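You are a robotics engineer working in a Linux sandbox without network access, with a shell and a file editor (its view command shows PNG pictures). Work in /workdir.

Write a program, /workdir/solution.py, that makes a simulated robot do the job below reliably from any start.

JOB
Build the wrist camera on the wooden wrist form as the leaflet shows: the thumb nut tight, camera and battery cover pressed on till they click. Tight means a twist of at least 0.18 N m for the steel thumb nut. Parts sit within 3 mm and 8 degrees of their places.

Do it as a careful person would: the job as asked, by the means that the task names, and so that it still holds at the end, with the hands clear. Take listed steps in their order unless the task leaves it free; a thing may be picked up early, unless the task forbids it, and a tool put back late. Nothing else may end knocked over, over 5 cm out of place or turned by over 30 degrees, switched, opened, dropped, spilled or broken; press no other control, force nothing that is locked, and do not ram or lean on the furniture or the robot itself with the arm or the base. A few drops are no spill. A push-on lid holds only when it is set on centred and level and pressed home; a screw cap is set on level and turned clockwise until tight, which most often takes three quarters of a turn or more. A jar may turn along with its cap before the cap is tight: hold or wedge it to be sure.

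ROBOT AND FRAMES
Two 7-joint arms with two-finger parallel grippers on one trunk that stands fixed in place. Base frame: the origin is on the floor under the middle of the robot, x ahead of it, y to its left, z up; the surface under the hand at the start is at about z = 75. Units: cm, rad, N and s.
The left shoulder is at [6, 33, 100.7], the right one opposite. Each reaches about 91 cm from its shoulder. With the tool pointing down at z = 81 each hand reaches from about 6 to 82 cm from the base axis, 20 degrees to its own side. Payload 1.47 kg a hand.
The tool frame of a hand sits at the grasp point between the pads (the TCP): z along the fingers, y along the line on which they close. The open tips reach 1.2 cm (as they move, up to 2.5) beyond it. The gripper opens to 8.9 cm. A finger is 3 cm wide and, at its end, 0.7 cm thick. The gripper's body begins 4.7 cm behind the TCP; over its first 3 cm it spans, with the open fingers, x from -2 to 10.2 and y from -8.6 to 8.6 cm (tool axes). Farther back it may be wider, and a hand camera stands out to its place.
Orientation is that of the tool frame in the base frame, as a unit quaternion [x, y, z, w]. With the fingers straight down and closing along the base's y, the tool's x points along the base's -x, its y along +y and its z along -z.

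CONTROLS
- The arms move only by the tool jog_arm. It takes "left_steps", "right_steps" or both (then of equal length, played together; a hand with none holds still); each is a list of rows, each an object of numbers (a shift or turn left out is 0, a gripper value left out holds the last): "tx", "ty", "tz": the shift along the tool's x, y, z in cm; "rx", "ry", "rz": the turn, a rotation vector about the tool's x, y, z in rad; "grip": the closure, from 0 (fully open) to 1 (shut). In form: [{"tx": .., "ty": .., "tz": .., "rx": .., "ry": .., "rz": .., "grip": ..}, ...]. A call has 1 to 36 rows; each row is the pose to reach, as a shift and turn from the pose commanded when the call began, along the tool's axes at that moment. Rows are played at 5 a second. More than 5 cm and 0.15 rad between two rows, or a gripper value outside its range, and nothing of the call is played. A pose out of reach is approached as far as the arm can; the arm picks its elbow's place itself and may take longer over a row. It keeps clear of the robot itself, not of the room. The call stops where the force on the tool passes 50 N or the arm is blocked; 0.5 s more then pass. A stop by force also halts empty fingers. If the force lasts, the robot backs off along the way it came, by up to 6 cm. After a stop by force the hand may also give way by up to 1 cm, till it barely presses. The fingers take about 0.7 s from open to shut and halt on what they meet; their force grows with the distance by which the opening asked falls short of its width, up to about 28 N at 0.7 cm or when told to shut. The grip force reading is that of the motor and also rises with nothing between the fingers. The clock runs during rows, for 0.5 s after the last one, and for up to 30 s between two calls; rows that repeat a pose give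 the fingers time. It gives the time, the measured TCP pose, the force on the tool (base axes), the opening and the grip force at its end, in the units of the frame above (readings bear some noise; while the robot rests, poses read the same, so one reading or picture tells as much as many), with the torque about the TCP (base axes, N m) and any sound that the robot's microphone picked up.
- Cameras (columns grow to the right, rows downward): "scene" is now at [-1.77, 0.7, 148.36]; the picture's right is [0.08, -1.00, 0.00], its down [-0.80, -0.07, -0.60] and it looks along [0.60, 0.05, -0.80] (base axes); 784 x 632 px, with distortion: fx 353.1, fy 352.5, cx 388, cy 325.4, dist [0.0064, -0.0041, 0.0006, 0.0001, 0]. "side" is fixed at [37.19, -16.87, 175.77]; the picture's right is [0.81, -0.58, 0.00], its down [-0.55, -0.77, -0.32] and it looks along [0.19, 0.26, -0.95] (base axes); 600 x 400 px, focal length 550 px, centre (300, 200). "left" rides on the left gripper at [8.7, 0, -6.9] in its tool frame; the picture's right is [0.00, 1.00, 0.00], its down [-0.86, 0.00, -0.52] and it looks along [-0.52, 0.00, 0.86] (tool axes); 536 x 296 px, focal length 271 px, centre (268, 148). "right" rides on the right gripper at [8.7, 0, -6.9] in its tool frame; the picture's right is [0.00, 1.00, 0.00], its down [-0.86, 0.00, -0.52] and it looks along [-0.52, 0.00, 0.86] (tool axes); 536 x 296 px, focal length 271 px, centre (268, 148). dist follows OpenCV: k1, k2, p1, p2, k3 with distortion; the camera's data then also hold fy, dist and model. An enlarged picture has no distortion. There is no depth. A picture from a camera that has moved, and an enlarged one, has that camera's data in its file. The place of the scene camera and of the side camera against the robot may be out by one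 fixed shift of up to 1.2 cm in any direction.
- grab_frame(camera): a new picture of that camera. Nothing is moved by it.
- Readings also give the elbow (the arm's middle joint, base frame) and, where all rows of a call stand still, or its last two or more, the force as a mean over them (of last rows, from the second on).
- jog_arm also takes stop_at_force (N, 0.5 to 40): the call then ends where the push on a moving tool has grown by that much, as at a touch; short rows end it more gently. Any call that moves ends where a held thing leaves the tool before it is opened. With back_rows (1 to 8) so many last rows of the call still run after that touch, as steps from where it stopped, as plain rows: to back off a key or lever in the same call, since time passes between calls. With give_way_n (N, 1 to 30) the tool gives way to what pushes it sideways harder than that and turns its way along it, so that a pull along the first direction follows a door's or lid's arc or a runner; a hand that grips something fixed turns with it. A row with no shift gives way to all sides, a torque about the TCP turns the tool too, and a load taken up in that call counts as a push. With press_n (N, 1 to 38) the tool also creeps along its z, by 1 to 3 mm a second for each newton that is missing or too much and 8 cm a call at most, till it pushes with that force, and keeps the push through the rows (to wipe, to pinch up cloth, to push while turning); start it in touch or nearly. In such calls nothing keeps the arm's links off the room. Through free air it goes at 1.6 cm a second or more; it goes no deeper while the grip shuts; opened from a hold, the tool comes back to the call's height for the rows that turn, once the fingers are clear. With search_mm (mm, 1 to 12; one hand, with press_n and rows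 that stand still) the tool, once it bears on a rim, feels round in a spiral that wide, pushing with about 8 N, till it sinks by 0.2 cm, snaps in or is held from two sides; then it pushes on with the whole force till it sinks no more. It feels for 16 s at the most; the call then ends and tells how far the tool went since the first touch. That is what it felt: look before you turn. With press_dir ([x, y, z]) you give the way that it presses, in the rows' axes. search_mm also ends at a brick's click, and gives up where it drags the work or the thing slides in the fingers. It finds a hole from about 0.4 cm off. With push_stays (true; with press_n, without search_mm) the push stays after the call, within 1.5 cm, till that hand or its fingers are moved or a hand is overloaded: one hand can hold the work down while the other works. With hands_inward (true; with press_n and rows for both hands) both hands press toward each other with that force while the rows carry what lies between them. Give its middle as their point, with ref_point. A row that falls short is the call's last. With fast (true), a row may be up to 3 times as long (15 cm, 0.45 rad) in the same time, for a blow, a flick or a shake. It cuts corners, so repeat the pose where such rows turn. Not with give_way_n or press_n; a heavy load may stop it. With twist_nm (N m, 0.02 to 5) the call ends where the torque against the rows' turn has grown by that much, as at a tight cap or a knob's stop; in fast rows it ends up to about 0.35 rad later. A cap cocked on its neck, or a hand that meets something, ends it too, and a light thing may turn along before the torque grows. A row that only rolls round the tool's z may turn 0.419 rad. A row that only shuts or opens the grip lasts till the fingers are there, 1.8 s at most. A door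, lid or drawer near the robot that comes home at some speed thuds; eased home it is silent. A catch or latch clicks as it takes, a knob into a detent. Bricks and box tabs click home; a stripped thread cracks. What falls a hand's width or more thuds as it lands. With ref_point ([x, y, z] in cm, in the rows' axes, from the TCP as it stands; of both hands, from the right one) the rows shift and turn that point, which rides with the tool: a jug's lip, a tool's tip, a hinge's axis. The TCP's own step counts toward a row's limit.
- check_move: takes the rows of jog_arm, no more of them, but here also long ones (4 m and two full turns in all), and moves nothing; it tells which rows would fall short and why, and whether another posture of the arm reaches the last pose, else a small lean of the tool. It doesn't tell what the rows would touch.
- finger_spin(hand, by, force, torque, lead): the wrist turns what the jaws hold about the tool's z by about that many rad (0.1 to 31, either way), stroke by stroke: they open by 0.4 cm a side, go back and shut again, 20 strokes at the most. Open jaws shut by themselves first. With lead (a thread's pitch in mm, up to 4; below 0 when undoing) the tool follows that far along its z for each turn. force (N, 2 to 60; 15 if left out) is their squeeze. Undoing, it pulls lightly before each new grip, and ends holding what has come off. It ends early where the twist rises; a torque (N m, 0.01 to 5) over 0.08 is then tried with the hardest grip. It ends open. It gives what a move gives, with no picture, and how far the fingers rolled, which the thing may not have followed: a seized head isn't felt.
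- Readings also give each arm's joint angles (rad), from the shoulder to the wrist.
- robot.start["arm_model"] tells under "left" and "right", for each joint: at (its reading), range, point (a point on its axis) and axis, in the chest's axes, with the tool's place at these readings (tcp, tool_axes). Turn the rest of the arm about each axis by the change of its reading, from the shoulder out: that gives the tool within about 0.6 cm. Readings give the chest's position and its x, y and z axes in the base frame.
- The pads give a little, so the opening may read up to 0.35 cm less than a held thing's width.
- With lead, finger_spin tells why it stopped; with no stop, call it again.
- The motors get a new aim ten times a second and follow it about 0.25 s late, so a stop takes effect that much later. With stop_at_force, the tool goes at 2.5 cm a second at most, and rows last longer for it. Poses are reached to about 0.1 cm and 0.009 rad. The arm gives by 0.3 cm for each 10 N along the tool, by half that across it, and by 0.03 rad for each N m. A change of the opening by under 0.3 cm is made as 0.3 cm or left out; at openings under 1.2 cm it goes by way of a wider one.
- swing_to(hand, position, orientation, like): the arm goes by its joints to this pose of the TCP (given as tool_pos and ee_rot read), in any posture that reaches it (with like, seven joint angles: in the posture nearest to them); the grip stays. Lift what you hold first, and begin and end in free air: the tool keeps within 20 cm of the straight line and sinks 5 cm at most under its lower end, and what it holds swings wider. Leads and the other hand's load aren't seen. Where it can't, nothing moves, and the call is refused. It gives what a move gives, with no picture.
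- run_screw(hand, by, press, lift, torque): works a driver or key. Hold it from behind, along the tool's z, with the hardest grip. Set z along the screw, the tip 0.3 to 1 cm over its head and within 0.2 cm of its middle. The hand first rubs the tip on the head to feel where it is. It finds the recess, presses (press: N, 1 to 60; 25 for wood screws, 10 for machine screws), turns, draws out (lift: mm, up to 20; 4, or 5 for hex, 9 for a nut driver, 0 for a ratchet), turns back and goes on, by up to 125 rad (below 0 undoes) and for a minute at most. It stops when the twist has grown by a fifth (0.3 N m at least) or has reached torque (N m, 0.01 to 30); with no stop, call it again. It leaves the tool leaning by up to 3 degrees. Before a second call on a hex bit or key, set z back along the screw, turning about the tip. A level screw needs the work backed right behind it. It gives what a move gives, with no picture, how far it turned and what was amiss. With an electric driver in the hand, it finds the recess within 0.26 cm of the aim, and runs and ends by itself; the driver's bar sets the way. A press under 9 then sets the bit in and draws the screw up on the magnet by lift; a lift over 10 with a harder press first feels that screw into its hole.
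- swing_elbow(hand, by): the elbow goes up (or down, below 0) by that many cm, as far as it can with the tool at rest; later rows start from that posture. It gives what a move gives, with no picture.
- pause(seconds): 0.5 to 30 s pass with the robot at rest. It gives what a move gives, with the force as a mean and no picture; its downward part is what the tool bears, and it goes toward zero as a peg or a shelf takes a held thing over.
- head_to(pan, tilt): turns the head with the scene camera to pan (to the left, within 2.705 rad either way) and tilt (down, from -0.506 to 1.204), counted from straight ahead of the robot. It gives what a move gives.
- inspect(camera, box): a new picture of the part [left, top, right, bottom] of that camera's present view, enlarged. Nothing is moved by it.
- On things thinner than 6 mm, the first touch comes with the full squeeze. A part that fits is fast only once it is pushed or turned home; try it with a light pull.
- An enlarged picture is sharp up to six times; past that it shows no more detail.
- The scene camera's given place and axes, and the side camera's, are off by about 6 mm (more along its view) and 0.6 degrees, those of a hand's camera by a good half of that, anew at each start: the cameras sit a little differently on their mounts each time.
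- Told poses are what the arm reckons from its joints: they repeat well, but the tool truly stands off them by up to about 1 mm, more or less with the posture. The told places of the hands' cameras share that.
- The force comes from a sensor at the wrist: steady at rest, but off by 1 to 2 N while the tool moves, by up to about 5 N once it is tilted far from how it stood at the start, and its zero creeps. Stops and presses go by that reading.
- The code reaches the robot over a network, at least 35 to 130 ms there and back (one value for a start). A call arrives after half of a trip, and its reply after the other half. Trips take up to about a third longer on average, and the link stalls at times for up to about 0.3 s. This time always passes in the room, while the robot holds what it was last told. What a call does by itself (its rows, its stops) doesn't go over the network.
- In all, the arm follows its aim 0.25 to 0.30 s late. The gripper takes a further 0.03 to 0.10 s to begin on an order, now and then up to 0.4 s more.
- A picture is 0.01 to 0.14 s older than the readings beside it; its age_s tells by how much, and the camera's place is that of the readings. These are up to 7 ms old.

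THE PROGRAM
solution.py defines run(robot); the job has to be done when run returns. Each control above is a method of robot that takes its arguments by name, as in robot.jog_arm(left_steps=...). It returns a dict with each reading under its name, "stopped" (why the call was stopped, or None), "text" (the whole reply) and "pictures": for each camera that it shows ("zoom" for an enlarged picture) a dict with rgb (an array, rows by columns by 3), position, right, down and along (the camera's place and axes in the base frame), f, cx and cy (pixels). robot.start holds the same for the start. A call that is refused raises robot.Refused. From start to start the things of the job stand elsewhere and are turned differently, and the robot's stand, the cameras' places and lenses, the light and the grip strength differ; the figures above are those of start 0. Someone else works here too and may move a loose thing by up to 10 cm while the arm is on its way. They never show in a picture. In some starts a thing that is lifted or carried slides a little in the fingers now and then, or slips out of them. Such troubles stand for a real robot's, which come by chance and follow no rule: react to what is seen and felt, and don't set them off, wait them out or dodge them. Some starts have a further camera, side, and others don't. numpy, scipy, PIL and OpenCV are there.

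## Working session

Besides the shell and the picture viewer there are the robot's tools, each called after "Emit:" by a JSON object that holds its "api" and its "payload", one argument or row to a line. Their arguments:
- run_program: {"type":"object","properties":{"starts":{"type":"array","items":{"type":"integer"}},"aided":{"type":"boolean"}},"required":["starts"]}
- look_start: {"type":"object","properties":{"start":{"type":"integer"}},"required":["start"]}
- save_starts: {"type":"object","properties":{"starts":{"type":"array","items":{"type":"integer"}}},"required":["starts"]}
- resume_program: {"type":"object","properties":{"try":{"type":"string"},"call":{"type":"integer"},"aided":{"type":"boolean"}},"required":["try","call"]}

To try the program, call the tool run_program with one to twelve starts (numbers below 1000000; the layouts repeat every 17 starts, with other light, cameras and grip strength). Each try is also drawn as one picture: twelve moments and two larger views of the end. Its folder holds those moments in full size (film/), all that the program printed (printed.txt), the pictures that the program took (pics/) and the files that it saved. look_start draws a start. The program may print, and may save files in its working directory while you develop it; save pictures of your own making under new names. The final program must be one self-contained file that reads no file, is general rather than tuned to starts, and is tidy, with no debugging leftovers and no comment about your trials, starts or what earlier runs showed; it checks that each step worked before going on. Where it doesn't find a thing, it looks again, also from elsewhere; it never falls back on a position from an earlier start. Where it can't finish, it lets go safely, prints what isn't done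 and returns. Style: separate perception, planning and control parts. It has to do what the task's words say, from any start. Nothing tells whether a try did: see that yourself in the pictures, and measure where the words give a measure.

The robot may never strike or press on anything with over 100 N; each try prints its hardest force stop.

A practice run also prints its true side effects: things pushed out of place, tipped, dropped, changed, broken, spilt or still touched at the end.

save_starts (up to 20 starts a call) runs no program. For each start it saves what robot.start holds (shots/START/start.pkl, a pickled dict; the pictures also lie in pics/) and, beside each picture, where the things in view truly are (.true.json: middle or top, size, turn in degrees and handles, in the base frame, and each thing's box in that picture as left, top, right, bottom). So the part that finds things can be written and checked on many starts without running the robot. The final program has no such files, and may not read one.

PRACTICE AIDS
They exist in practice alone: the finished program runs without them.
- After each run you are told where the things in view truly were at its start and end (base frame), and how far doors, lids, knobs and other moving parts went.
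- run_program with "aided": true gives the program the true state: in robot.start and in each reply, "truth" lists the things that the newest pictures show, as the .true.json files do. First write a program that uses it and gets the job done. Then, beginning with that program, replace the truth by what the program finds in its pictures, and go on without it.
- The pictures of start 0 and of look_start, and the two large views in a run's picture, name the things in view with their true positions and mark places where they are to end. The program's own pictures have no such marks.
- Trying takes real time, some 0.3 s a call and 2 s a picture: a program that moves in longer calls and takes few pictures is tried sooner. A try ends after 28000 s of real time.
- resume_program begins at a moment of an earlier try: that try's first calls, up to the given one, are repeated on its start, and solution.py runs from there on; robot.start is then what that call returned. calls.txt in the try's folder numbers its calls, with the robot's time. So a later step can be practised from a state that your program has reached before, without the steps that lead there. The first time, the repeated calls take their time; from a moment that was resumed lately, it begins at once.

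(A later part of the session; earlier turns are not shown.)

```bash
cd /workdir/dev; cat src/50_control.py; cat src/10_geometry.py; cat trace.py
```

```text
# ======================================================================================
# Control: one arm's moves, gripper and camera.
# ======================================================================================

class Arm:
    AXES = ("tx", "ty", "tz", "rx", "ry", "rz")

    def __init__(self, robot, hand):
        self.robot, self.hand = robot, hand
        self.kinematics = Kinematics(robot.start, hand)
        self.camera = Camera()
        self.offset = np.zeros(3)
        self.transfer = self.load = self.load_pose = None
        self.parked = self.clicked = False
        self.idle_twist = 0.0
        self.note(robot.start)

    def note(self, reply):
        self.reply = reply
        rotation = Rotation.from_quat(reply[f"{self.hand}_ee_rot"]).as_matrix()
        self.pose = frame(rotation, reply[f"{self.hand}_tool_pos"] + self.offset)
        self.opening = reply[f"{self.hand}_width"]
        self.twist = reply[f"{self.hand}_ft_torque"][2]
        self.clicked |= any(sound in str(reply.get("heard")) for sound in ("snap", "click"))

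    def call(self, control, **arguments):
        """Use one of the robot's controls. Returns why it stopped early, or None."""
        self.parked = False
        try:
            self.note(getattr(self.robot, control)(**arguments))
        except self.robot.Refused as refusal:
            raise NoWay(f"the robot refused a move ({refusal})") from refusal
        stopped = self.reply["stopped"]
        if self.load and (self.opening < 0.08 or "left the tool" in (stopped or "")):
            part, self.load = self.load, None
            raise Setback(f"the {part.name} slipped out of the fingers")
        return stopped

    def outline(self):
        """Points of the hand and of what it holds, in the tool frame."""
        points = hand_points(round(self.opening, 1))
        return np.r_[points, carry(self.load_pose, self.load.shape.points)] if self.load else points

    def jog(self, poses, opening=None, per_call=20, **options):
        for first in range(0, len(poses), per_call):
            back = inverse(self.pose)
            rows = [dict(zip(self.AXES, untwist(back @ pose).tolist())) for pose in poses[first:first + per_call]]
            if opening is not None:
                rows[0]["grip"] = 1 - opening / OPENING
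            stopped = self.call("jog_arm", **{f"{self.hand}_steps": rows}, **options)
            if stopped:
                return stopped
        return None

    def follow(self, poses, opening=None):
        """Go through the poses in free air."""
        stopped = self.jog(poses, opening)
        if poses and not stopped and 0.5 < apart(self.pose, poses[-1])[0] < 3:
            stopped = self.jog(between(self.pose, poses[-1], 0.0, 1.0))
        if stopped:
            raise Setback(f"the {self.hand} arm was {stopped}")
        if poses and np.any(apart(self.pose, poses[-1]) > (1.5, 0.1)):
            raise NoWay(f"the {self.hand} arm was not able to follow")

    def move(self, target, step=2.0):
        """Go straight to a pose close by, in rows of this length."""
        self.follow(between(self.pose, target, 0.0, step, 0.1))

    def rise(self, height, step=1.0):
        self.move(self.kinematics.drawn_in(shift(*way_out(self.pose) * height) @ self.pose), step)

    def lower(self, target, step, force, up=UP):
        """Go down to the pose till the hand bears on something; tells whether it did. A small sideways error
        is mostly the arm's scatter, so only half of it is made up for."""
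        way = up * ((target - self.pose)[:3, 3] @ up)
        aside = (self.pose - target)[:3, 3] + way
        start = frame(target[:3, :3], self.pose[:3, 3] - aside * (0.5 if np.linalg.norm(aside) < 0.12 else 1.0))
        poses = between(self.pose, start, 0.0, 1.0, 0.06)[:-1] + between(start, shift(*way) @ start, 0.0, step)
        return bool(self.jog(poses, stop_at_force=force))

    def press(self, force, seconds=2.4):
        down = self.pose[:3, :3].T @ -UP
        self.jog([self.pose] * round(seconds * 5), press_n=force, press_dir=down.tolist())

    def open_to(self, opening):
        self.jog([self.pose], opening)

    def close(self):
        self.idle_twist = self.twist
        self.open_to(0.0)

    def swing(self, pose):
        """Go to the pose by the joints, and end with the elbow up."""
        posture = self.kinematics.posture(pose)
        if posture is None:
            raise NoWay(f"the {self.hand} arm does not reach that far")
        stopped = self.call("swing_to", hand=self.hand, position=pose[:3, 3].tolist(),
                            orientation=Rotation.from_matrix(pose[:3, :3]).as_quat().tolist(), like=posture.tolist())
        if stopped:
            raise Setback(f"the {self.hand} arm was {stopped}")

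    def roll(self, target, **options):
        """Turn the upright tool about its own axis to the target; tells whether something stopped it."""
        turn = self.kinematics.turn_between(self.pose, target)
        return bool(self.jog(between(self.pose, target, turn, angle=0.31), per_call=9, **options))

    def wring(self, step, count, torque):
        """Roll on in small steps, clockwise if above 0, till the twist at rest has reached the torque."""
        for _ in range(count):
            self.call("jog_arm", **{f"{self.hand}_steps": [{"rz": step}]})
            if (self.twist - self.idle_twist - torque) * step > 0:
                return True
        return False

    def spin_tight(self, torque):
        """Let the robot tighten what the fingers are round with its hardest grip; tells whether it did."""
        stopped = self.call("finger_spin", hand=self.hand, by=2.0, force=30, torque=torque)
        return "rose to the torque" in (stopped or "")

    def view(self, picture):
        """The picture as a view. The camera's told place gives the tool's pose more finely than its reading."""
        view = View(picture, self.camera, self.opening)
        self.offset = view.tool[:3, 3] - self.reply[f"{self.hand}_tool_pos"]
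        self.pose = view.tool
        return view

    def look(self):
        return self.view(self.robot.grab_frame(camera=self.hand)["pictures"][self.hand])

    def zoom(self, points, margin):
        """An enlarged view of the points and of so many cm around them."""
        wide = self.robot.start["pictures"][self.hand]
        size = np.array(wide["rgb"].shape[1::-1])
        local = carry(inverse(self.pose @ CAMERA_MOUNT @ self.camera.correction), points)
        depths = local[:, 2:].clip(3)
        pixels = (wide["cx"], wide["cy"]) + wide["f"] * local[:, :2] / depths
        border = wide["f"] * margin / depths
        low, high = (pixels - border).min(0).clip(0, size), (pixels + border).max(0).clip(0, size)
        half = np.clip(np.max((high - low) / size), 0.2, 1.0) * size / 2
        middle = np.clip((low + high) / 2, half, size - half)
        box = np.r_[middle - half, middle + half].round().astype(int).tolist()
        return self.view(self.robot.inspect(camera=self.hand, box=box)["pictures"]["zoom"])

    def look_at(self, thing, pose, margin=0.8):
        view = self.zoom(carry(pose, thing.shape.corners), margin)
        if self.load not in (None, thing):
            view.blockers.append((self.load.shape, view.tool @ self.load_pose))
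        return view
"""Build the wrist camera on the wooden wrist form.

Parts of this file: geometry, shapes of the things, perception, planning, control, the job.
Lengths are in cm and angles in rad; a pose is a 4x4 matrix in the base frame unless named otherwise.
"""
from dataclasses import dataclass
from functools import cached_property, lru_cache
from itertools import islice, product, takewhile

import cv2
import numpy as np
from scipy.optimize import least_squares
from scipy.spatial import ConvexHull
from scipy.spatial.transform import Rotation

# ======================================================================================
# Geometry
# ======================================================================================

TABLE = 75.0
HANDS = ("left", "right")
UP = np.array([0.0, 0.0, 1.0])


def frame(rotation=None, position=(0, 0, 0)):
    pose = np.eye(4)
    if rotation is not None:
        pose[:3, :3] = rotation
    pose[:3, 3] = position
    return pose


def shift(x=0.0, y=0.0, z=0.0):
    return frame(None, (x, y, z))


def twist(vector):
    """The pose with this shift and rotation vector."""
    return frame(Rotation.from_rotvec(vector[3:]).as_matrix(), vector[:3])


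def untwist(pose):
    return np.r_[pose[:3, 3], Rotation.from_matrix(pose[:3, :3]).as_rotvec()]


def upright(x, y, z, yaw):
    return twist([x, y, z, 0, 0, yaw])


def downward(x, y, z, yaw):
    """A tool pose with the fingers straight down; at yaw 0 its camera looks away from the robot."""
    return upright(x, y, z, yaw) @ frame(np.diag([-1.0, 1.0, -1.0]))


def leaning(angle):
    """A tool's turn about the line on which it closes; above 0 its camera goes up."""
    return twist([0, 0, 0, 0, angle, 0])


def inverse(pose):
    return frame(pose[:3, :3].T, -pose[:3, :3].T @ pose[:3, 3])


def carry(pose, points):
    return np.asarray(points, float) @ pose[:3, :3].T + pose[:3, 3]


def turned_about(pose, point, rotation_vector):
    """The pose, turned about an axis of the base frame through the point."""
    return shift(*point) @ twist(np.r_[0, 0, 0, rotation_vector]) @ shift(*-np.asarray(point)) @ pose


def turned_down(direction):
    """The least turn that brings a direction straight down."""
    axis = np.cross(direction, -UP)
    axis = unit(axis) if np.linalg.norm(axis) > 1e-6 else np.array([0.0, 1.0, 0.0])
    return twist(np.r_[0, 0, 0, axis * np.arccos(np.clip(-unit(np.array(direction, float))[2], -1, 1))])


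def lattice(*ranges):
    return np.stack(np.meshgrid(*ranges, indexing="ij"), -1).reshape(-1, len(ranges))


def way_out(tool):
    """The direction between the pads that is most nearly straight up."""
    return unit(UP - tool[2, 1] * tool[:3, 1])


def heading(pose):
    return np.arctan2(pose[1, 0], pose[0, 0])


def tool_heading(pose):
    return np.arctan2(-pose[0, 1], pose[1, 1])


def tilt(pose):
    return np.arccos(np.clip(pose[2, 2], -1, 1))


def apart(pose, other):
    """The distance and the angle between two poses."""
    return np.linalg.norm(untwist(inverse(pose) @ other).reshape(2, 3), axis=1)


def wrap(angle, period=2 * np.pi):
    return (angle + period / 2) % period - period / 2


def unit(vectors):
    return vectors / np.maximum(np.linalg.norm(vectors, axis=-1, keepdims=True), 1e-12)


def nearest_rotation(matrix):
    u, _, vt = np.linalg.svd(matrix)
    return u @ vt




# ---------------- dev trace ----------------
import time as _time, pickle as _pickle, traceback as _tb
np.set_printoptions(precision=3,suppress=True,linewidth=200)
_LOG=open('log.txt','w'); _T0=_time.time(); _TRUTH={}; _IMS=[]; _STATE={'t':0,'n':0}
def _log(*a):
    _LOG.write(f"[{_STATE['n']:4d} {_STATE['t']:6.1f}] "+' '.join(str(x) for x in a)+'\n'); _LOG.flush()
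_TN={'marker block':MARKER,'camera battery':BATTERY,'battery cover':COVER,'steel thumb nut':NUT,'wrist cuff':CUFF,'camera bracket':BRACKET,'camera body':BODY}
def _ps(T): return f"({T[0,3]:.2f},{T[1,3]:.2f},{T[2,3]:.2f} yaw{np.degrees(heading(T)):.1f} tilt{np.degrees(tilt(T)):.1f})"
def _tr(th):
    t=_TRUTH.get(th)
    return '' if t is None else f" truth c{t['centre']} yaw{t['yaw']} tilt{t['tilt']} z{t['foot_top_z']}"
def _ov(view,items,label,others=()):
    im=view.rgb.copy()
    for k,(sh,T) in enumerate(items):
        _,px,_,_=visible_edges(view,sh,T,others)
        for u in px: cv2.circle(im,(int(round(u[0]*4)),int(round(u[1]*4))),2,[(0,255,0),(255,0,255),(0,255,255)][k%3],-1,shift=2)
    cv2.putText(im,f"{_STATE['n']} {label}",(4,14),0,.45,(255,255,0),1)
    cv2.imwrite(f"ov_{len(_IMS):03d}.jpg",im[...,::-1],[1,90]); _IMS.append(label)
    return len(_IMS)-1
class _Robot:
    def __init__(s,r): s._r=r; s.start=r.start; s.Refused=r.Refused
    def __getattr__(s,name):
        f=getattr(s._r,name)
        def g(**k):
            r=f(**k); _STATE['n']+=1; _STATE['t']=r.get('t',_STATE['t'])
            for t in r.get('truth') or []:
                if t['name'] in _TN: _TRUTH[_TN[t['name']]]=t
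            if name not in('grab_frame','inspect'):
                h=k.get('hand') or ('left' if 'left_steps' in k else 'right')
                rows=k.get(h+'_steps'); opts={a:b for a,b in k.items() if not a.endswith('steps') and a not in('hand','like','position','orientation')}
                extra=[l for l in r['text'].split('\n') if l and not l.startswith(('t:','left_','right_','chest','head ','left joints','right joints'))]
                if opts or extra or r['stopped'] or VERBOSE:
                    _log('  ',name,h,len(rows) if rows else '',opts,'->',r[h+'_tool_pos'],'w',r[h+'_width'],'F',r[h+'_force'],'M',r[h+'_ft_torque'],'q',np.round(r[h+'_joint angles'],2) if VERBOSE else '',extra,'STOP' if r['stopped'] else '')
            return r
        return g
VERBOSE=True
def _wrap(cls,name,after=None,before=None):
    f=getattr(cls,name)
    def g(self,*a,**k):
        if before: before(self,*a,**k)
        try: r=f(self,*a,**k)
        except Setback as e:
            
            if not hasattr(e,'_l'): e._l=1; _log('SETBACK in',name,e)
            raise
        if after: after(self,r,*a,**k)
        return r
    setattr(cls,name,g)
_wrap(Job,'search',lambda s,r,w,*a,**k:[_log('found',t.name,_ps(s.scene.poses[t]) if t in s.scene.poses else None,_tr(t)) for t in w],lambda s,w,*a,**k:_log('search',[t.name for t in w],f'real {_time.time()-_T0:.0f}'))
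_wrap(Job,'sight',lambda s,r,arm,w,S:_log('sightings',[(t.name.split()[-1],round(float(a),2),p[:2,3].round().tolist()) for a,t,p in S if a>.45],len(S)))
_wrap(Job,'grasp',None,lambda s,arm,t:_log('PICK',t.part.name,t.hand,t.part.grips.index(t.grip),'seat' if t.onto_seat else 'relay',_ps(t.target),'lean',_lean(s.scene.poses[t.part]@t.grasp),'>',_lean(t.target@t.grasp),'uv',carry(inverse(t.grasp),t.grip.point)[::2]*(1,-1)+(0,tip_depth(t.grip.width)),f'real {_time.time()-_T0:.0f}'))
_wrap(Job,'locate',lambda s,r,arm,p:_log('locate',p.name,_ps(s.scene.poses[p]),_tr(p)))
_wrap(Job,'insert',lambda s,r,arm,t:_log('insert height',round(s.scene.poses[t.part][2,3]-s.scene.seat(t.part)[2,3],2),_tr(t.part)))
_wrap(Job,'advance'); _wrap(Job,'let_go'); _wrap(Job,'calibrate_camera')
_wrap(Job,'find',lambda s,r,p:_log('FOUND',p.name,_ps(s.scene.poses[p]),'seated' if p in s.scene.fitted else '',carry(s.scene.poses[p],p.shape.middle),_tr(p)),lambda s,p:_log('find',p.name,s.scene.last_places.get(p),f'real {_time.time()-_T0:.0f}'))
_wrap(Job,'set_down',lambda s,r,arm,t:_log('set down',t.part.name,_ps(s.scene.poses[t.part]) if t.part in s.scene.poses else None,_tr(t.part)))
_wrap(Planner,'low_way',lambda s,r,h,a,b,p:_log('low way',len(r),'rows',round(float(np.linalg.norm((r[-1]-a)[:2,3])),1) if r else 0,'of',round(float(np.linalg.norm((b-a)[:2,3])),1)))
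def _lean(T): return f"{np.degrees(np.arctan2(T[2,0],-T[2,2])):.0f}"

_sa=sits_at
def sits_at(part,pose,place,distance):
    q=part.like(place,pose); _log('misfit',part.name.split()[-1],np.round([np.linalg.norm(carry(pose,part.shape.middle)-carry(q,part.shape.middle)),apart(pose,q)[1]],3)); return _sa(part,pose,place,distance)
_pd=pin_down
def pin_down(part,place,views,known):
    others=[(t.shape,p) for t,p in known.items()]; r=_pd(part,place,views,known); i=[_ov(v,[(part.shape,r.pose)],f'pin {part.name} {r.support:.2f}',others) for v in views]
    _log(f'pin ov{i}',part.name,'at',place,_ps(r.pose),f'sup {r.support:.2f} seen {r.seen:.2f}',_tr(part))
    _dump('pin',views,name=part.name,place=place,pose=r.pose,others=[(_nm(sh),T) for sh,T in others]); return r
_DUMP=[]
def _vd(v): return dict(rgb=cv2.imencode('.png',v.rgb)[1],f=v.focal,c=v.centre,told=v.told,corr=v.camera.correction,tc=v.camera.table_colour,op=v._op,load=[(_nm(sh),T) for sh,T in v.blockers[1:]])
_vi=View.__init__
def _vinit(s,p,c,o): _vi(s,p,c,o); s._op=o
View.__init__=_vinit
def _nm(shape): return next((t.name for t in (FORM,*PARTS) if t.shape is shape),'?')
def _dump(kind,views,**k):
    with open('dump.pkl','ab') as f: _pickle.dump(dict(kind=kind,n=_STATE['n'],views=[_vd(v) for v in views],truth={t.name:v for t,v in _TRUTH.items()},**k),f)
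_fit=fit_pose
def fit_pose(shape,guess,views,others=(),*a,**k):
    r=_fit(shape,guess,views,others,*a,**k)
    import sys
    who=sys._getframe(1).f_code.co_name
    if who not in('pin_down','best','recognise','fit_held','fit_assembly','fit_together','<listcomp>','<genexpr>'):
        th=next((t for t in (FORM,*PARTS) if t.shape is shape),None); nm=th.name if th else '?'
        i=_ov(views[-1],[(shape,r.pose)],f'{who} {nm} {r.support:.2f}',others)
        _log(f'fit[{who}] ov{i}',nm,_ps(r.pose),f'sup {r.support:.2f} seen {r.seen:.2f} moved',untwist(inverse(guess)@r.pose),_tr(th))
        _dump(who,views,name=nm,pose=r.pose,others=[(_nm(sh),T) for sh,T in others])
    return r
_fh=fit_held
def fit_held(shape,guess,view,*a,**k):
    r=_fh(shape,guess,view,*a,**k); th=next(t for t in PARTS if t.shape is shape)
    i=_ov(view,[(shape,r.pose)],f'held {th.name} {r.support:.2f}'); b=inverse(view.tool)
    d=np.r_[carry(b@r.pose,shape.middle)-carry(b@guess,shape.middle),untwist(b@r.pose@inverse(b@guess))[3:]]
    _log(f'held ov{i}',th.name,_ps(r.pose),f'sup {r.support:.2f} slid',d,'SLID' if np.abs(d*[1,1,1,3,3,3]).max()>.12 else '',_tr(th))
    _dump('held',[view],name=th.name,guess=guess,pose=r.pose); return r
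_fa=fit_assembly
def fit_assembly(poses,views,others):
    r,sup=_fa(poses,views,others); allp=[(t.shape,f.pose) for t,f in r.items()]
    i=[_ov(v,allp,'assembly',allp+list(others)) for v in views]; F=inverse(r[FORM].pose)
    _log(f'assembly ov{i}',_ps(r[FORM].pose),f'{sup:.2f}',' | '.join(f"{t.name.split()[-1]} {(F@f.pose)[:2,3]} {np.degrees(heading(F@f.pose)):.1f} s{f.support:.2f}/{f.seen:.1f}" for t,f in r.items() if t is not FORM))
    _dump('assembly',views,poses={t.name:f.pose for t,f in r.items()},guess={t.name:p for t,p in poses.items()},others=[(_nm(sh),T) for sh,T in others]); return r,sup
_cal=calibrate
def calibrate(camera,shape,pose,views):
    r=_cal(camera,shape,pose,views)
    _dump('cal',views,pose=r.pose)
    _log('calibrate',_ps(r.pose),f'sup {r.support:.2f}',untwist(camera.correction)); return r
_run=run
def run(robot):
    try: _run(_Robot(robot))
    except Exception: _log(_tb.format_exc()); print('CRASH',_tb.format_exc()[-200:])
    _log('end',f'real {_time.time()-_T0:.0f}',' | '.join(t.name.split()[-1]+_tr(t) for t in PARTS))
_ptr=Planner.transfer
def _transfer(s,part):
    poses={t.name:p for t,p in s.scene.poses.items()}
    try: return _ptr(s,part)
    except Setback:
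        T=s.scene.table; _dump('noplan',[],name=part.name,poses=poses,fitted=[t.name for t in s.scene.fitted],bare=T.bare,paper=T.paper,feet=T.leaflet_feet,tried=s.tried); raise
Planner.transfer=_transfer

_wrap(Job,'straighten',lambda s,r,arm:_log('straighten ends M',round(arm.twist-arm.idle_twist,2),'aside',round(s.scene.out_of_line(),2),_tr(BRACKET)),lambda s,arm:_log('straighten begins M',round(arm.twist-arm.idle_twist,2),'aside',round(s.scene.out_of_line(),2),_tr(BRACKET)))
_wrap(Job,'true_up',None,lambda s:_log('straighten? aside',round(s.scene.out_of_line(),2),_tr(COVER)))
_ft=fit_together
def fit_together(poses,views,others,leeway,reaches,turns=(0.0,)):
    r,sup=_ft(poses,views,others,leeway,reaches,turns)
    if len(turns)>1:
        allp=[(t.shape,p) for t,p in r.items()]; _log('stack ov',_ov(views[0],allp,'stack',allp+list(others)),f'sup {sup:.2f}',_ps(r[BRACKET]),_tr(BRACKET))
    return r,sup
```

```bash
cd /workdir/dev; cat src/40_planning.py
```

```text
# ======================================================================================
# Planning: poses in, choices out. Nothing here moves the robot.
# ======================================================================================

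class Setback(Exception):
    """A step did not work; it may be tried again."""


class NoWay(Setback):
    """The arm cannot get to a pose."""


class Kinematics:
    """One arm's joints, from the robot's own arm model."""

    def __init__(self, start, hand):
        model = start["arm_model"][hand]
        chest = frame(nearest_rotation(np.array(start["chest axes"]).T), start["chest position"])
        self.at = np.array(model["at"])
        self.limits = np.array(model["range"])
        self.points = carry(chest, model["point"])
        self.axes = unit(np.array(model["axis"]) @ chest[:3, :3].T)
        self.tool = chest @ frame(nearest_rotation(np.array(model["tool_axes"]).T), model["tcp"])
        self.shoulder = self.points[0]
        self.side = np.sign(self.shoulder[1])
        self.sense = np.sign(self.axes[0, 2])
        self.strains = {}

    def forward(self, joints):
        """The tool's pose and the Jacobian of its shift and turn."""
        pose, points, axes = np.eye(4), [], []
        turns = Rotation.from_rotvec(self.axes * (joints - self.at)[:, None]).as_matrix()
        for point, axis, turn in zip(self.points, self.axes, turns):
            points.append(carry(pose, point))
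            axes.append(pose[:3, :3] @ axis)
            pose = pose @ frame(turn, point - turn @ point)
        pose = pose @ self.tool
        return pose, np.c_[np.cross(axes, pose[:3, 3] - points), axes].T

    def bearing(self, position):
        return np.arctan2(position[1] - self.shoulder[1], position[0] - self.shoulder[0])

    def roll(self, pose):
        """About the angle of the last joint with the tool pointing down."""
        return wrap(np.pi + self.sense * (self.bearing(pose[:3, 3]) - tool_heading(pose)))

    def turn_between(self, start, end):
        """The tool's turn about the vertical from one pose to the other, the way that the wrist can go."""
        swing = self.bearing(end[:3, 3]) - self.bearing(start[:3, 3])
        return swing - self.sense * (self.roll(end) - self.roll(start))

    def posture(self, pose):
        """Joint angles with the elbow up that reach the pose, or None."""
        joints = np.array([self.sense * self.bearing(pose[:3, 3]), 0.4, 0.0, 1.6, 0.0, 1.1, self.roll(pose)])
        free = [0, 1, 3, 4, 5, 6]
        scale = np.array([1, 1, 1, 30, 30, 30])
        for _ in range(20):
            reached, jacobian = self.forward(joints)
            turn = Rotation.from_matrix(pose[:3, :3] @ reached[:3, :3].T).as_rotvec()
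            error = np.r_[pose[:3, 3] - reached[:3, 3], turn] * scale
            if np.linalg.norm(error) < 0.02:
                return joints
            rows = jacobian[:, free] * scale[:, None]
            step = np.linalg.solve(rows.T @ rows + 0.3 * np.eye(6), rows.T @ error)
            joints[free] += step * min(1.0, 0.5 / np.abs(step).max())
        return None

    def strain(self, pose):
        """How awkward the pose is for the arm: 0 when it is easy, infinite when it is out of reach."""
        key = np.round(pose[:3] * (50, 50, 50, 2)).astype(int).tobytes()
        if key not in self.strains:
            joints, across = self.posture(pose), -self.side * pose[1, 3]
            self.strains[key] = np.inf
            if joints is not None and across < 22:
                room = np.minimum(joints - self.limits[:, 0], self.limits[:, 1] - joints)
                if joints[3] > 0.62 and room.min() > 0.12:
                    self.strains[key] = (4 * max(0, 1.0 - joints[3]) + 2 * max(0, 0.6 - room.min())
                                         + 0.04 * max(0, across))
        return self.strains[key]

    def reaches(self, pose):
        return self.strain(pose) < np.inf

    def drawn_in(self, pose, least=0.0):
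        """The pose, moved toward the shoulder by at least so much and as far as needed to reach it."""
        inward = unit((self.shoulder - pose[:3, 3]) * (1, 1, 0))
        poses = [shift(*inward * distance) @ pose for distance in np.arange(least, least + 14, 1.5)]
        return next((pose for pose in poses if self.reaches(pose)), poses[0])


def between(start, end, turn, length=4.5, angle=0.13):
    """Evenly spaced poses along the straight way to the end; the tool turns by about `turn` about the vertical."""
    rest = Rotation.from_matrix(end[:3, :3] @ (upright(0, 0, 0, turn) @ start)[:3, :3].T).as_rotvec()
    run = end[:3, 3] - start[:3, 3]
    count = int(np.ceil(max(1, np.linalg.norm(run) / length, (abs(turn) + np.linalg.norm(rest)) / angle)))
    return [frame((twist(np.r_[0, 0, 0, rest * share]) @ upright(0, 0, 0, turn * share) @ start)[:3, :3],
                  start[:3, 3] + run * share) for share in np.arange(1, count + 1) / count]


def sits_at(part, pose, place, distance):
    """Whether the part's middle is within the distance of where it would be at the place, and it is turned alike."""
    place = part.like(place, pose)
    return (np.linalg.norm(carry(pose, part.shape.middle) - carry(place, part.shape.middle)) < distance
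            and apart(pose, place)[1] < 0.12)


class Scene:
    """Where the things are known to be, and where those that are missing were last."""

    def __init__(self):
        self.poses = {}
        self.last_places = {}
        self.fitted = []
        self.table = TableMap()

    def take(self, part):
        if part in self.fitted:
            self.fitted.remove(part)
        self.last_places[part] = carry(self.poses.pop(part), part.shape.middle)

    def put(self, part, pose):
        """Note where a part was found, which may be on its seat."""
        self.poses[part] = pose
        if part.base in self.assembly():
            seat = part.like(self.seat(part), pose)
            raised = shift(z=np.clip(pose[2, 3] - seat[2, 3] - 0.15, 0, part.rest)) @ seat
            if sits_at(part, pose, raised, 0.4):
                self.poses[part] = raised
                self.fitted.append(part)

    def others(self, *things):
        return [(thing.shape, pose) for thing, pose in self.poses.items() if thing not in things]

    def assembly(self):
        return {thing: self.poses[thing] for thing in (FORM, *self.fitted)}

    def seat(self, part):
        return self.poses[part.base] @ part.seat

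    def out_of_line(self):
        """How far the camera's place is beside the form's middle line: above 0 if the parts are turned anticlockwise."""
        place = self.poses[COVER] if COVER in self.fitted else self.seat(BODY)
        return (inverse(self.poses[FORM]) @ place)[0, 3]

    def outlying(self, points):
        """Whether any of the points is low above the table far to the side, where other work may stand."""
        return np.any((np.abs(points[:, 1] - self.poses[FORM][1, 3]) > 34) & (points[:, 2] < TABLE + 11))

    def clearance(self, points, *ignored):
        gaps = [self.table.leaflet_gap(points).min()]
        for shape, pose in self.others(*ignored):
            local = carry(inverse(pose), points)
            near = (np.abs(local - shape.middle) < shape.size / 2 + 3).all(1)
            if near.any():
                gaps.append(shape.gap(local[near]).min())
        return min(gaps)


@dataclass
class Transfer:
    """A hand takes the part with the tool at `grasp` (in the part's frame) and brings it to `target`:
    its seat, or else a free place on the table from which it can be taken better."""
    part: Thing
    hand: str
    grip: Grip
    grasp: np.ndarray
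    target: np.ndarray
    onto_seat: bool

    def headroom(self, pose):
        """How far the open fingers must come up to be clear above the part in this pose."""
        fingers = carry(pose @ self.grasp, hand_points(self.grip.opening))
        return carry(pose, self.part.shape.corners)[:, 2].max() - fingers[:, 2].min() + 0.8


def cheapest_first(options):
    return sorted(options, key=lambda option: option[0])


def lean_cost(lean):
    return 6 * abs(lean) + 2 * lean ** 2


def off_table(grip, tool):
    """Whether the finger tips stay just clear of the table, and the rest of the hand well clear."""
    points = hand_points(grip.width)
    return np.all(points @ tool[2, :3] + tool[2, 3] > TABLE + np.where(points[:, 2] < -4, 0.8, 0.13))


def grasps(part, pose, leans):
    """Ways to take the part as it lies: their cost, the grip and the tool's pose in the part's frame.
    The pads may take it less deeply or near their edge, where the table leaves no more room."""
    options = []
    for (rank, grip), lean, edge, short in product(enumerate(part.grips), leans, (0, -0.9, 0.9), (0, 0.35, 0.7)):
        hold = leaning(lean) @ shift(edge, 0, grip.depth - short - tip_depth(grip.width))
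        for closing in np.array(grip.axes) @ pose[:3, :3].T:
            if abs(closing[2]) < 0.65 and short < grip.depth + 0.15:
                down = unit(closing[2] * closing - UP)
                tool = frame(np.c_[np.cross(closing, down), closing, down], carry(pose, grip.point)) @ hold
                if off_table(grip, tool):
                    cost = 0.4 * rank + lean_cost(lean) + 3 * abs(closing[2]) + 1.5 * abs(edge) + 4 * short
                    options.append((cost, grip, inverse(pose) @ tool))
    return cheapest_first(options)


def releases(part, grip, grasp, turns):
    """Ways to leave the held part on the table so many quarter turns from upright: their cost, the lie,
    and how the part is turned as it is let go, which may be a little short of the lie."""
    for lie in part.lies:
        x, y, z = lie.down @ grasp[:3, :3]
        if lie.turns == turns and lie.falls is not None and abs(y) < 0.05:
            lean = np.arctan2(-x, z)
            for short in np.sign(lean) * lie.falls * np.array([0, 0.5, 1] if abs(lean) > 0.51 else [0]):
                turned = turned_down(lie.down) @ grasp @ leaning(-short) @ inverse(grasp)
                if -0.51 < lean - short < 1.4 and off_table(grip, part.grounded(turned, np.zeros(2)) @ grasp):
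                    yield lean_cost(lean - short) + 14 * abs(short), lie, turned


class Planner:
    LEANS = (0.0, 0.17, -0.17, 0.34, -0.34, 0.5, -0.5, 0.75, 1.0, 1.2)
    LIFT = 4.0

    def __init__(self, scene, kinematics):
        self.scene, self.kinematics = scene, kinematics
        self.tried = []

    def effort(self, hand, part, grip, pose, grasp, lift=LIFT):
        """The cost of having the open fingers round the part in this pose, and of coming from `lift` above."""
        tool, fingers = pose @ grasp, hand_points(grip.opening)
        points = carry(shift(z=0.3) @ tool, fingers)
        gap = self.scene.clearance(points, part)
        if gap < 0.25 or self.scene.outlying(points[fingers[:, 2] < -10]) or not self.kinematics[hand].reaches(tool):
            return np.inf
        on_the_way = np.concatenate([points + way_out(tool) * height for height in (1, 2.5, 4)])
        closing = np.r_[on_the_way, carry(tool, fingers), carry(tool, hand_points(grip.width + 0.4))]
        if part.shape.gap(carry(inverse(pose), closing)).min() < 0.08 or self.scene.clearance(on_the_way, part) < 0.25:
            return np.inf
        strain = max(self.kinematics[hand].strain(shift(z=height) @ tool) for height in (0, lift))
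        unknown = np.sum(self.scene.table.cluttered(points) & (fingers[:, 2] < -4.5))
        against_light = max(0.0, abs(tool_heading(tool)) - 2.0)
        failures = sum(np.all(apart(tool, other) < (1.5, 0.3)) for other in self.tried)
        return strain + 2 * max(0.0, 1.2 - gap) + 0.1 * unknown + 0.3 * against_light + 3 * failures ** 2

    def to_seat(self, part, pose, leans):
        """The cheapest transfer straight from the pose to the seat, after its cost."""
        count = round(FULL_TURN / part.period) if part.period else len(ANY_WAY)
        seats = [self.scene.seat(part) @ upright(0, 0, 0, index * FULL_TURN / count) for index in range(count)]
        best = np.inf, None
        for (cost, grip, grasp), hand in product(grasps(part, pose, leans), HANDS):
            if grip.for_fitting and cost < best[0]:
                cost += self.effort(hand, part, grip, pose, grasp)
                for seat in seats if cost < best[0] else ():
                    total = cost + self.effort(hand, part, grip, seat, grasp, part.entry + 0.8)
                    if total < best[0]:
                        best = total, Transfer(part, hand, grip, grasp, seat, True)
        return best

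    def free_places(self, part, near):
        """A few bare places on the table in front of the robot, well apart, the nearest first."""
        room, places = max(part.shape.size) / 2 + 2.5, []
        for place in sorted(lattice(range(36, 64, 3), range(-24, 25, 3)), key=lambda place: np.hypot(*place - near[:2])):
            points = np.r_[circle((*place, TABLE + 0.5), room, 24), circle((*place, TABLE + 0.5), room / 2, 12)]
            if (all(np.hypot(*place - other) > 8 for other in places) and self.scene.table.is_bare(place, room)
                    and self.scene.clearance(points, part) > 1.0):
                places.append(place)
        return places[:6]

    def to_table(self, part, near, holds, turns, onward=None):
        """The cheapest transfer, after its cost, that leaves the part on a free place so many quarter turns from
        upright. `holds` yields the cost, the hand, the grip and the grasp, `onward` the cost of going on from a pose."""
        places, later, best = self.free_places(part, near), {}, (np.inf, None)
        options = cheapest_first((cost + more, hold, release) for cost, *hold in holds
                                 for more, *release in releases(part, *hold[1:], turns))
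        for cost, (hand, grip, grasp), (lie, turned) in options:
            for (rank, place), yaw in product(enumerate(places), ANY_WAY):
                if cost + 0.3 * rank + 1.5 > best[0]:
                    break
                target = part.grounded(upright(0, 0, 0, yaw) @ turned, place)
                total = cost + 0.3 * rank + self.effort(hand, part, grip, target, grasp)
                if onward and total + 1.0 < best[0] and (lie, rank, yaw) not in later:
                    later[lie, rank, yaw] = onward(part.grounded(upright(0, 0, 0, yaw) @ turned_down(lie.down), place))
                total += later.get((lie, rank, yaw), np.inf) if onward else 0.0
                if total < best[0]:
                    best = total, Transfer(part, hand, grip, grasp, target, False)
        return best

    def relay(self, part, pose, turns, onward=None):
        """The cheapest transfer from the pose to the table, after its cost; see `to_table`."""
        useful = [option for option in grasps(part, pose, self.LEANS) if any(releases(part, *option[1:], turns))]
        holds = ((cost + self.effort(hand, part, grip, pose, grasp), hand, grip, grasp)
                 for (cost, grip, grasp), hand in product(useful, HANDS))
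        return self.to_table(part, pose[:3, 3], islice((hold for hold in holds if hold[0] < np.inf), 40), turns, onward)

    def toward_seat(self, part, pose):
        """The next transfer of a part that stands upright. It goes onto its seat with an upright tool if it can."""
        for leans in (self.LEANS[:1], self.LEANS[:1 if part is NUT else 5]):
            cost, direct = self.to_seat(part, pose, leans)
            if cost < 2.5:
                return direct
            detour_cost, detour = self.relay(part, pose, 0, lambda there: self.to_seat(part, there, leans)[0])
            if direct or detour:
                return direct if cost < detour_cost + 1.5 else detour
        return None

    def toward_upright(self, part, pose):
        """The next transfer of a part that has fallen over or lies on other things: one that leaves it more nearly
        upright on the table, or else one after which that can be done."""
        lie = part.lie_in(pose)
        options = [(cost + 12 * turns, transfer) for turns in range(lie.turns if lie else 3)
                   for cost, transfer in [self.relay(part, pose, turns)] if transfer]
        if options or not lie:
            return cheapest_first(options)[0][1] if options else None
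        return self.relay(part, pose, lie.turns, lambda there: 0.1 * self.relay(part, there, lie.turns - 1)[0])[1]

    def on_seat(self, part, pose):
        """A transfer that takes hold of a part that is already on its seat."""
        options = [(cost + self.effort(hand, part, grip, pose, grasp), Transfer(part, hand, grip, grasp, pose, True))
                   for (cost, grip, grasp), hand in product(grasps(part, pose, self.LEANS[:1]), HANDS) if grip.for_fitting]
        cost, transfer = cheapest_first(options)[0]
        return transfer if cost < np.inf else None

    def transfer(self, part):
        pose = self.scene.poses[part]
        plan = self.on_seat if part in self.scene.fitted else self.toward_seat if part.stands(pose) else self.toward_upright
        transfer = plan(part, pose)
        if transfer is None:
            self.scene.take(part)
            raise Setback(f"no hand can take the {part.name} where it lies")
        return transfer

    def put_aside(self, transfer):
        """The transfer, changed so that it ends on a free place of the table."""
        part, holds = transfer.part, [(0.0, transfer.hand, transfer.grip, transfer.grasp)]
        cost, aside = cheapest_first(self.to_table(part, self.scene.last_places[part], holds, turns) for turns in range(3))[0]
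        if aside is None:
            raise Setback(f"there is no free place for the {part.name}")
        return aside

    def clear_height(self, points):
        """How far the points must rise to be clear of the table and of all known things."""
        return next((height for height in np.arange(2, 12, 0.5) if self.scene.clearance(points + height * UP) > 0.8), 2.0)

    def stroke(self, hand, grip):
        """The tool's pose on the seated nut from which it can best turn clockwise, and by what angle."""
        seat, options = self.scene.seat(NUT), [(np.inf, None, None)]
        height = grip.point[2] - grip.depth + tip_depth(grip.width)
        for angle, yaw in product((2.4, 1.6, 1.0), ANY_WAY):
            holds = [downward(0, 0, height, yaw - turn) for turn in np.linspace(0, angle, 7)]
            if abs(self.kinematics[hand].turn_between(seat @ holds[0], seat @ holds[-1]) + angle) < 0.1:
                cost = sum(self.effort(hand, NUT, grip, seat, hold, NUT.entry) for hold in holds)
                options.append((cost + 100 / angle, seat @ holds[0], angle))
        cost, start, angle = cheapest_first(options)[0]
        if cost == np.inf:
            raise Setback("the hand has no room to turn the nut")
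        return start, angle

    def low_way(self, hand, start, end, points):
        """As much of the way to the end as the points (in the tool frame) can go without rising: over bare table."""
        kinematics = self.kinematics[hand]
        swing = kinematics.bearing(end[:3, 3]) - kinematics.bearing(start[:3, 3])
        roll = kinematics.turn_between(start, end) - swing
        rolled = turned_about(start, start[:3, 3], roll * UP)
        level = turned_about(shift(*(end - start)[:2, 3]) @ rolled, end[:3, 3], swing * UP)

        def clear(pose):
            there = carry(pose, points)
            return self.scene.clearance(there) > 1.5 and not self.scene.table.cluttered(there).any() and kinematics.reaches(pose)

        return list(takewhile(clear, between(start, rolled, roll) + between(rolled, level, swing, 2.0)))

    def route(self, hand, start, end, points, length):
        """Poses from start to end that keep the points (in the tool frame) clear: up, across and down.
        The tool leans strongly only above the two ends."""
        kinematics, routes = self.kinematics[hand], []

        def eased(pose):
            return kinematics.drawn_in(downward(*pose[:3, 3], tool_heading(pose))) if pose[2, 2] > -np.cos(0.55) else pose

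        def gap(pose):
            there = carry(pose, points)
            near_an_end = min(apart(pose, other) @ (1, 10) for other in (start, end))
            return min(self.scene.clearance(there), there[:, 2].min() - TABLE) + max(0.0, 1.5 - near_an_end / 2)

        hanging = max(pose[2, 3] - carry(pose, points)[:, 2].min() for pose in (start, end, eased(start), eased(end)))
        for higher, inward in sorted(product((0, 2.5, 5, 8, 12), (0, 6, 14)), key=lambda way: 1.5 * way[0] + way[1]):
            height = TABLE + 5.0 + hanging + higher
            up, over = (kinematics.drawn_in(shift(z=max(0.0, height - pose[2, 3])) @ pose, inward) for pose in (start, end))
            stops = [start, up, eased(up), eased(over), over, end]
            legs = [(a, b, kinematics.turn_between(a, b)) for a, b in zip(stops, stops[1:]) if not np.allclose(a, b)]
            routes.append((min((gap(pose) for leg in legs for pose in between(*leg, 1.5, 0.2)), default=np.inf), legs))
            if routes[-1][0] > 1.2:
                break
        widest = max(clearance for clearance, _ in routes)
        if widest < 0.2:
            raise NoWay("there is no clear way for the hand")
        legs = next(legs for clearance, legs in routes if clearance >= 0.9 * widest or clearance > 1.2)
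        return [pose for leg in legs for pose in between(*leg, length)]

    def aloft(self, hand, pose):
        """A pose of the upright tool high above the table and well short of the leaflets, near the given one."""
        kinematics = self.kinematics[hand]
        high = downward(*pose[:2, 3], max(pose[2, 3], TABLE + 27), tool_heading(pose))
        return kinematics.drawn_in(high, max(0.0, np.linalg.norm((high[:3, 3] - kinematics.shoulder)[:2]) - 56))

    def viewpoints(self, hand, point, ring):
        """Tool poses all round the point from which the hand's camera has it well in view. The ring gives
        their turns, their heights and how slantingly they look."""
        kinematics, poses = self.kinematics[hand], []
        for roll, height, slant in ring:
            yaw = kinematics.bearing(point) + kinematics.side * roll
            pose = downward(*point[:2], TABLE + height, yaw) @ shift(x=(height + 4) * slant - CAMERA_MOUNT[0, 3])
            pose = kinematics.drawn_in(pose)
            if kinematics.reaches(pose) and self.scene.clearance(carry(pose, hand_points(OPENING))) > 2:
                poses.append(pose)
        return poses

    def nearest_hand(self, point):
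        return min(HANDS, key=lambda hand: np.linalg.norm((point - self.kinematics[hand].shoulder)[:2]))
```

```bash
cd /workdir/dev; cat xw.py; cat ed.py; cat sm.sh
```

```text
def run(robot):
    BY={t.name:t for t in (FORM,*PARTS)}
    robot.start["pictures"]=robot.grab_frame(camera=HAND)["pictures"]
    robot.start["arm_model"]=MODEL[0]; robot.start["chest axes"]=MODEL[1]; robot.start["chest position"]=MODEL[2]
    job=Job(robot); arm=job.arms[HAND]; arm.camera.correction=CORR; arm.camera.table_colour=TC; arm.camera.calibrated=True
    for a in job.arms.values(): a.parked=a is not arm
    sc=job.scene; sc.poses={BY[k]:np.array(v) for k,v in POSES.items()}; sc.fitted=list(PARTS[:4]); job.fastened=[NUT]; sc.table.bare[:]=1; sc.table.note_clutter()
    def show(tag):
        T={t['name']:t for t in robot.grab_frame(camera=HAND).get('truth') or []}
        print(tag,f"tool {np.degrees(tool_heading(arm.pose)):5.1f} M {arm.twist-arm.idle_twist:5.2f}",arm.reply[HAND+'_force'],[(T[k]['yaw'],T[k]['centre'][0]) if k in T else None for k in('wrist cuff','camera bracket','marker block','steel thumb nut')])
    t=job.planner.on_seat(BRACKET,sc.poses[BRACKET]); t.hand=HAND; job.grasp(arm,t); show('gripped')
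    for i in range(8):
        arm.jog([turned_about(arm.pose,sc.poses[CUFF][:3,3],0.01*UP)]); show('turn')
    job.withdraw(arm); show('off')
    t=job.planner.on_seat(NUT,sc.poses[NUT]); t.hand=HAND; job.grasp(arm,t); show('nut')
    for i in range(9): arm.wring(.02,1,1); show('wring')
def sub(f,a,b):
    f='/workdir/dev/src/'+f; s=open(f).read(); assert s.count(a)==1,(f,a,s.count(a)); open(f,'w').write(s.replace(a,b))
def cut(f,a,b,new):
    f='/workdir/dev/src/'+f; s=open(f).read(); i=s.index(a); j=s.index(b,i) if b else len(s); open(f,'w').write(s[:i]+new+s[j:])
G,M,P,L,C,J='10_geometry.py','20_models.py','30_perception.py','40_planning.py','50_control.py','60_job.py'
#!/bin/bash
# sm.sh RUN... : compact summary
for r in "$@"; do echo "== $r"; grep -h "SETBACK\|end real\|Traceback\|FOUND\|set down\|DROPPED\|relay\|${X:-zzz}" ../runs/$r/log.txt | grep -v "dropped on purpose" | sed -E 's/ truth c.*yaw[-0-9.]+ (tilt[0-9.]+).*/ T:\1/; s/^\[ *([0-9]+) +[0-9.]+\]/\1/; s/held ov[0-9]+ //; s/\([^)]*\) sup/sup/; s/SETBACK in \w+/!!/; s/ real [0-9]+$//; s/(camera|wrist|thumb|battery) (b|c|n)/\2/g; s/  \[[-0-9. ]+\]//; s/\(([0-9]+)\.[0-9]+,(-?[0-9]+)\.[0-9]+,([0-9]+)\.[0-9]+ yaw[-0-9.]+ tilt([0-9]+)\.[0-9]\)/(\1,\2,\3 t\4)/; s/ out of the fingers//; s/ uv \[.*//; s/  T:tilt/ T/' | cut -c1-130 | paste -sd';' ; done
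```

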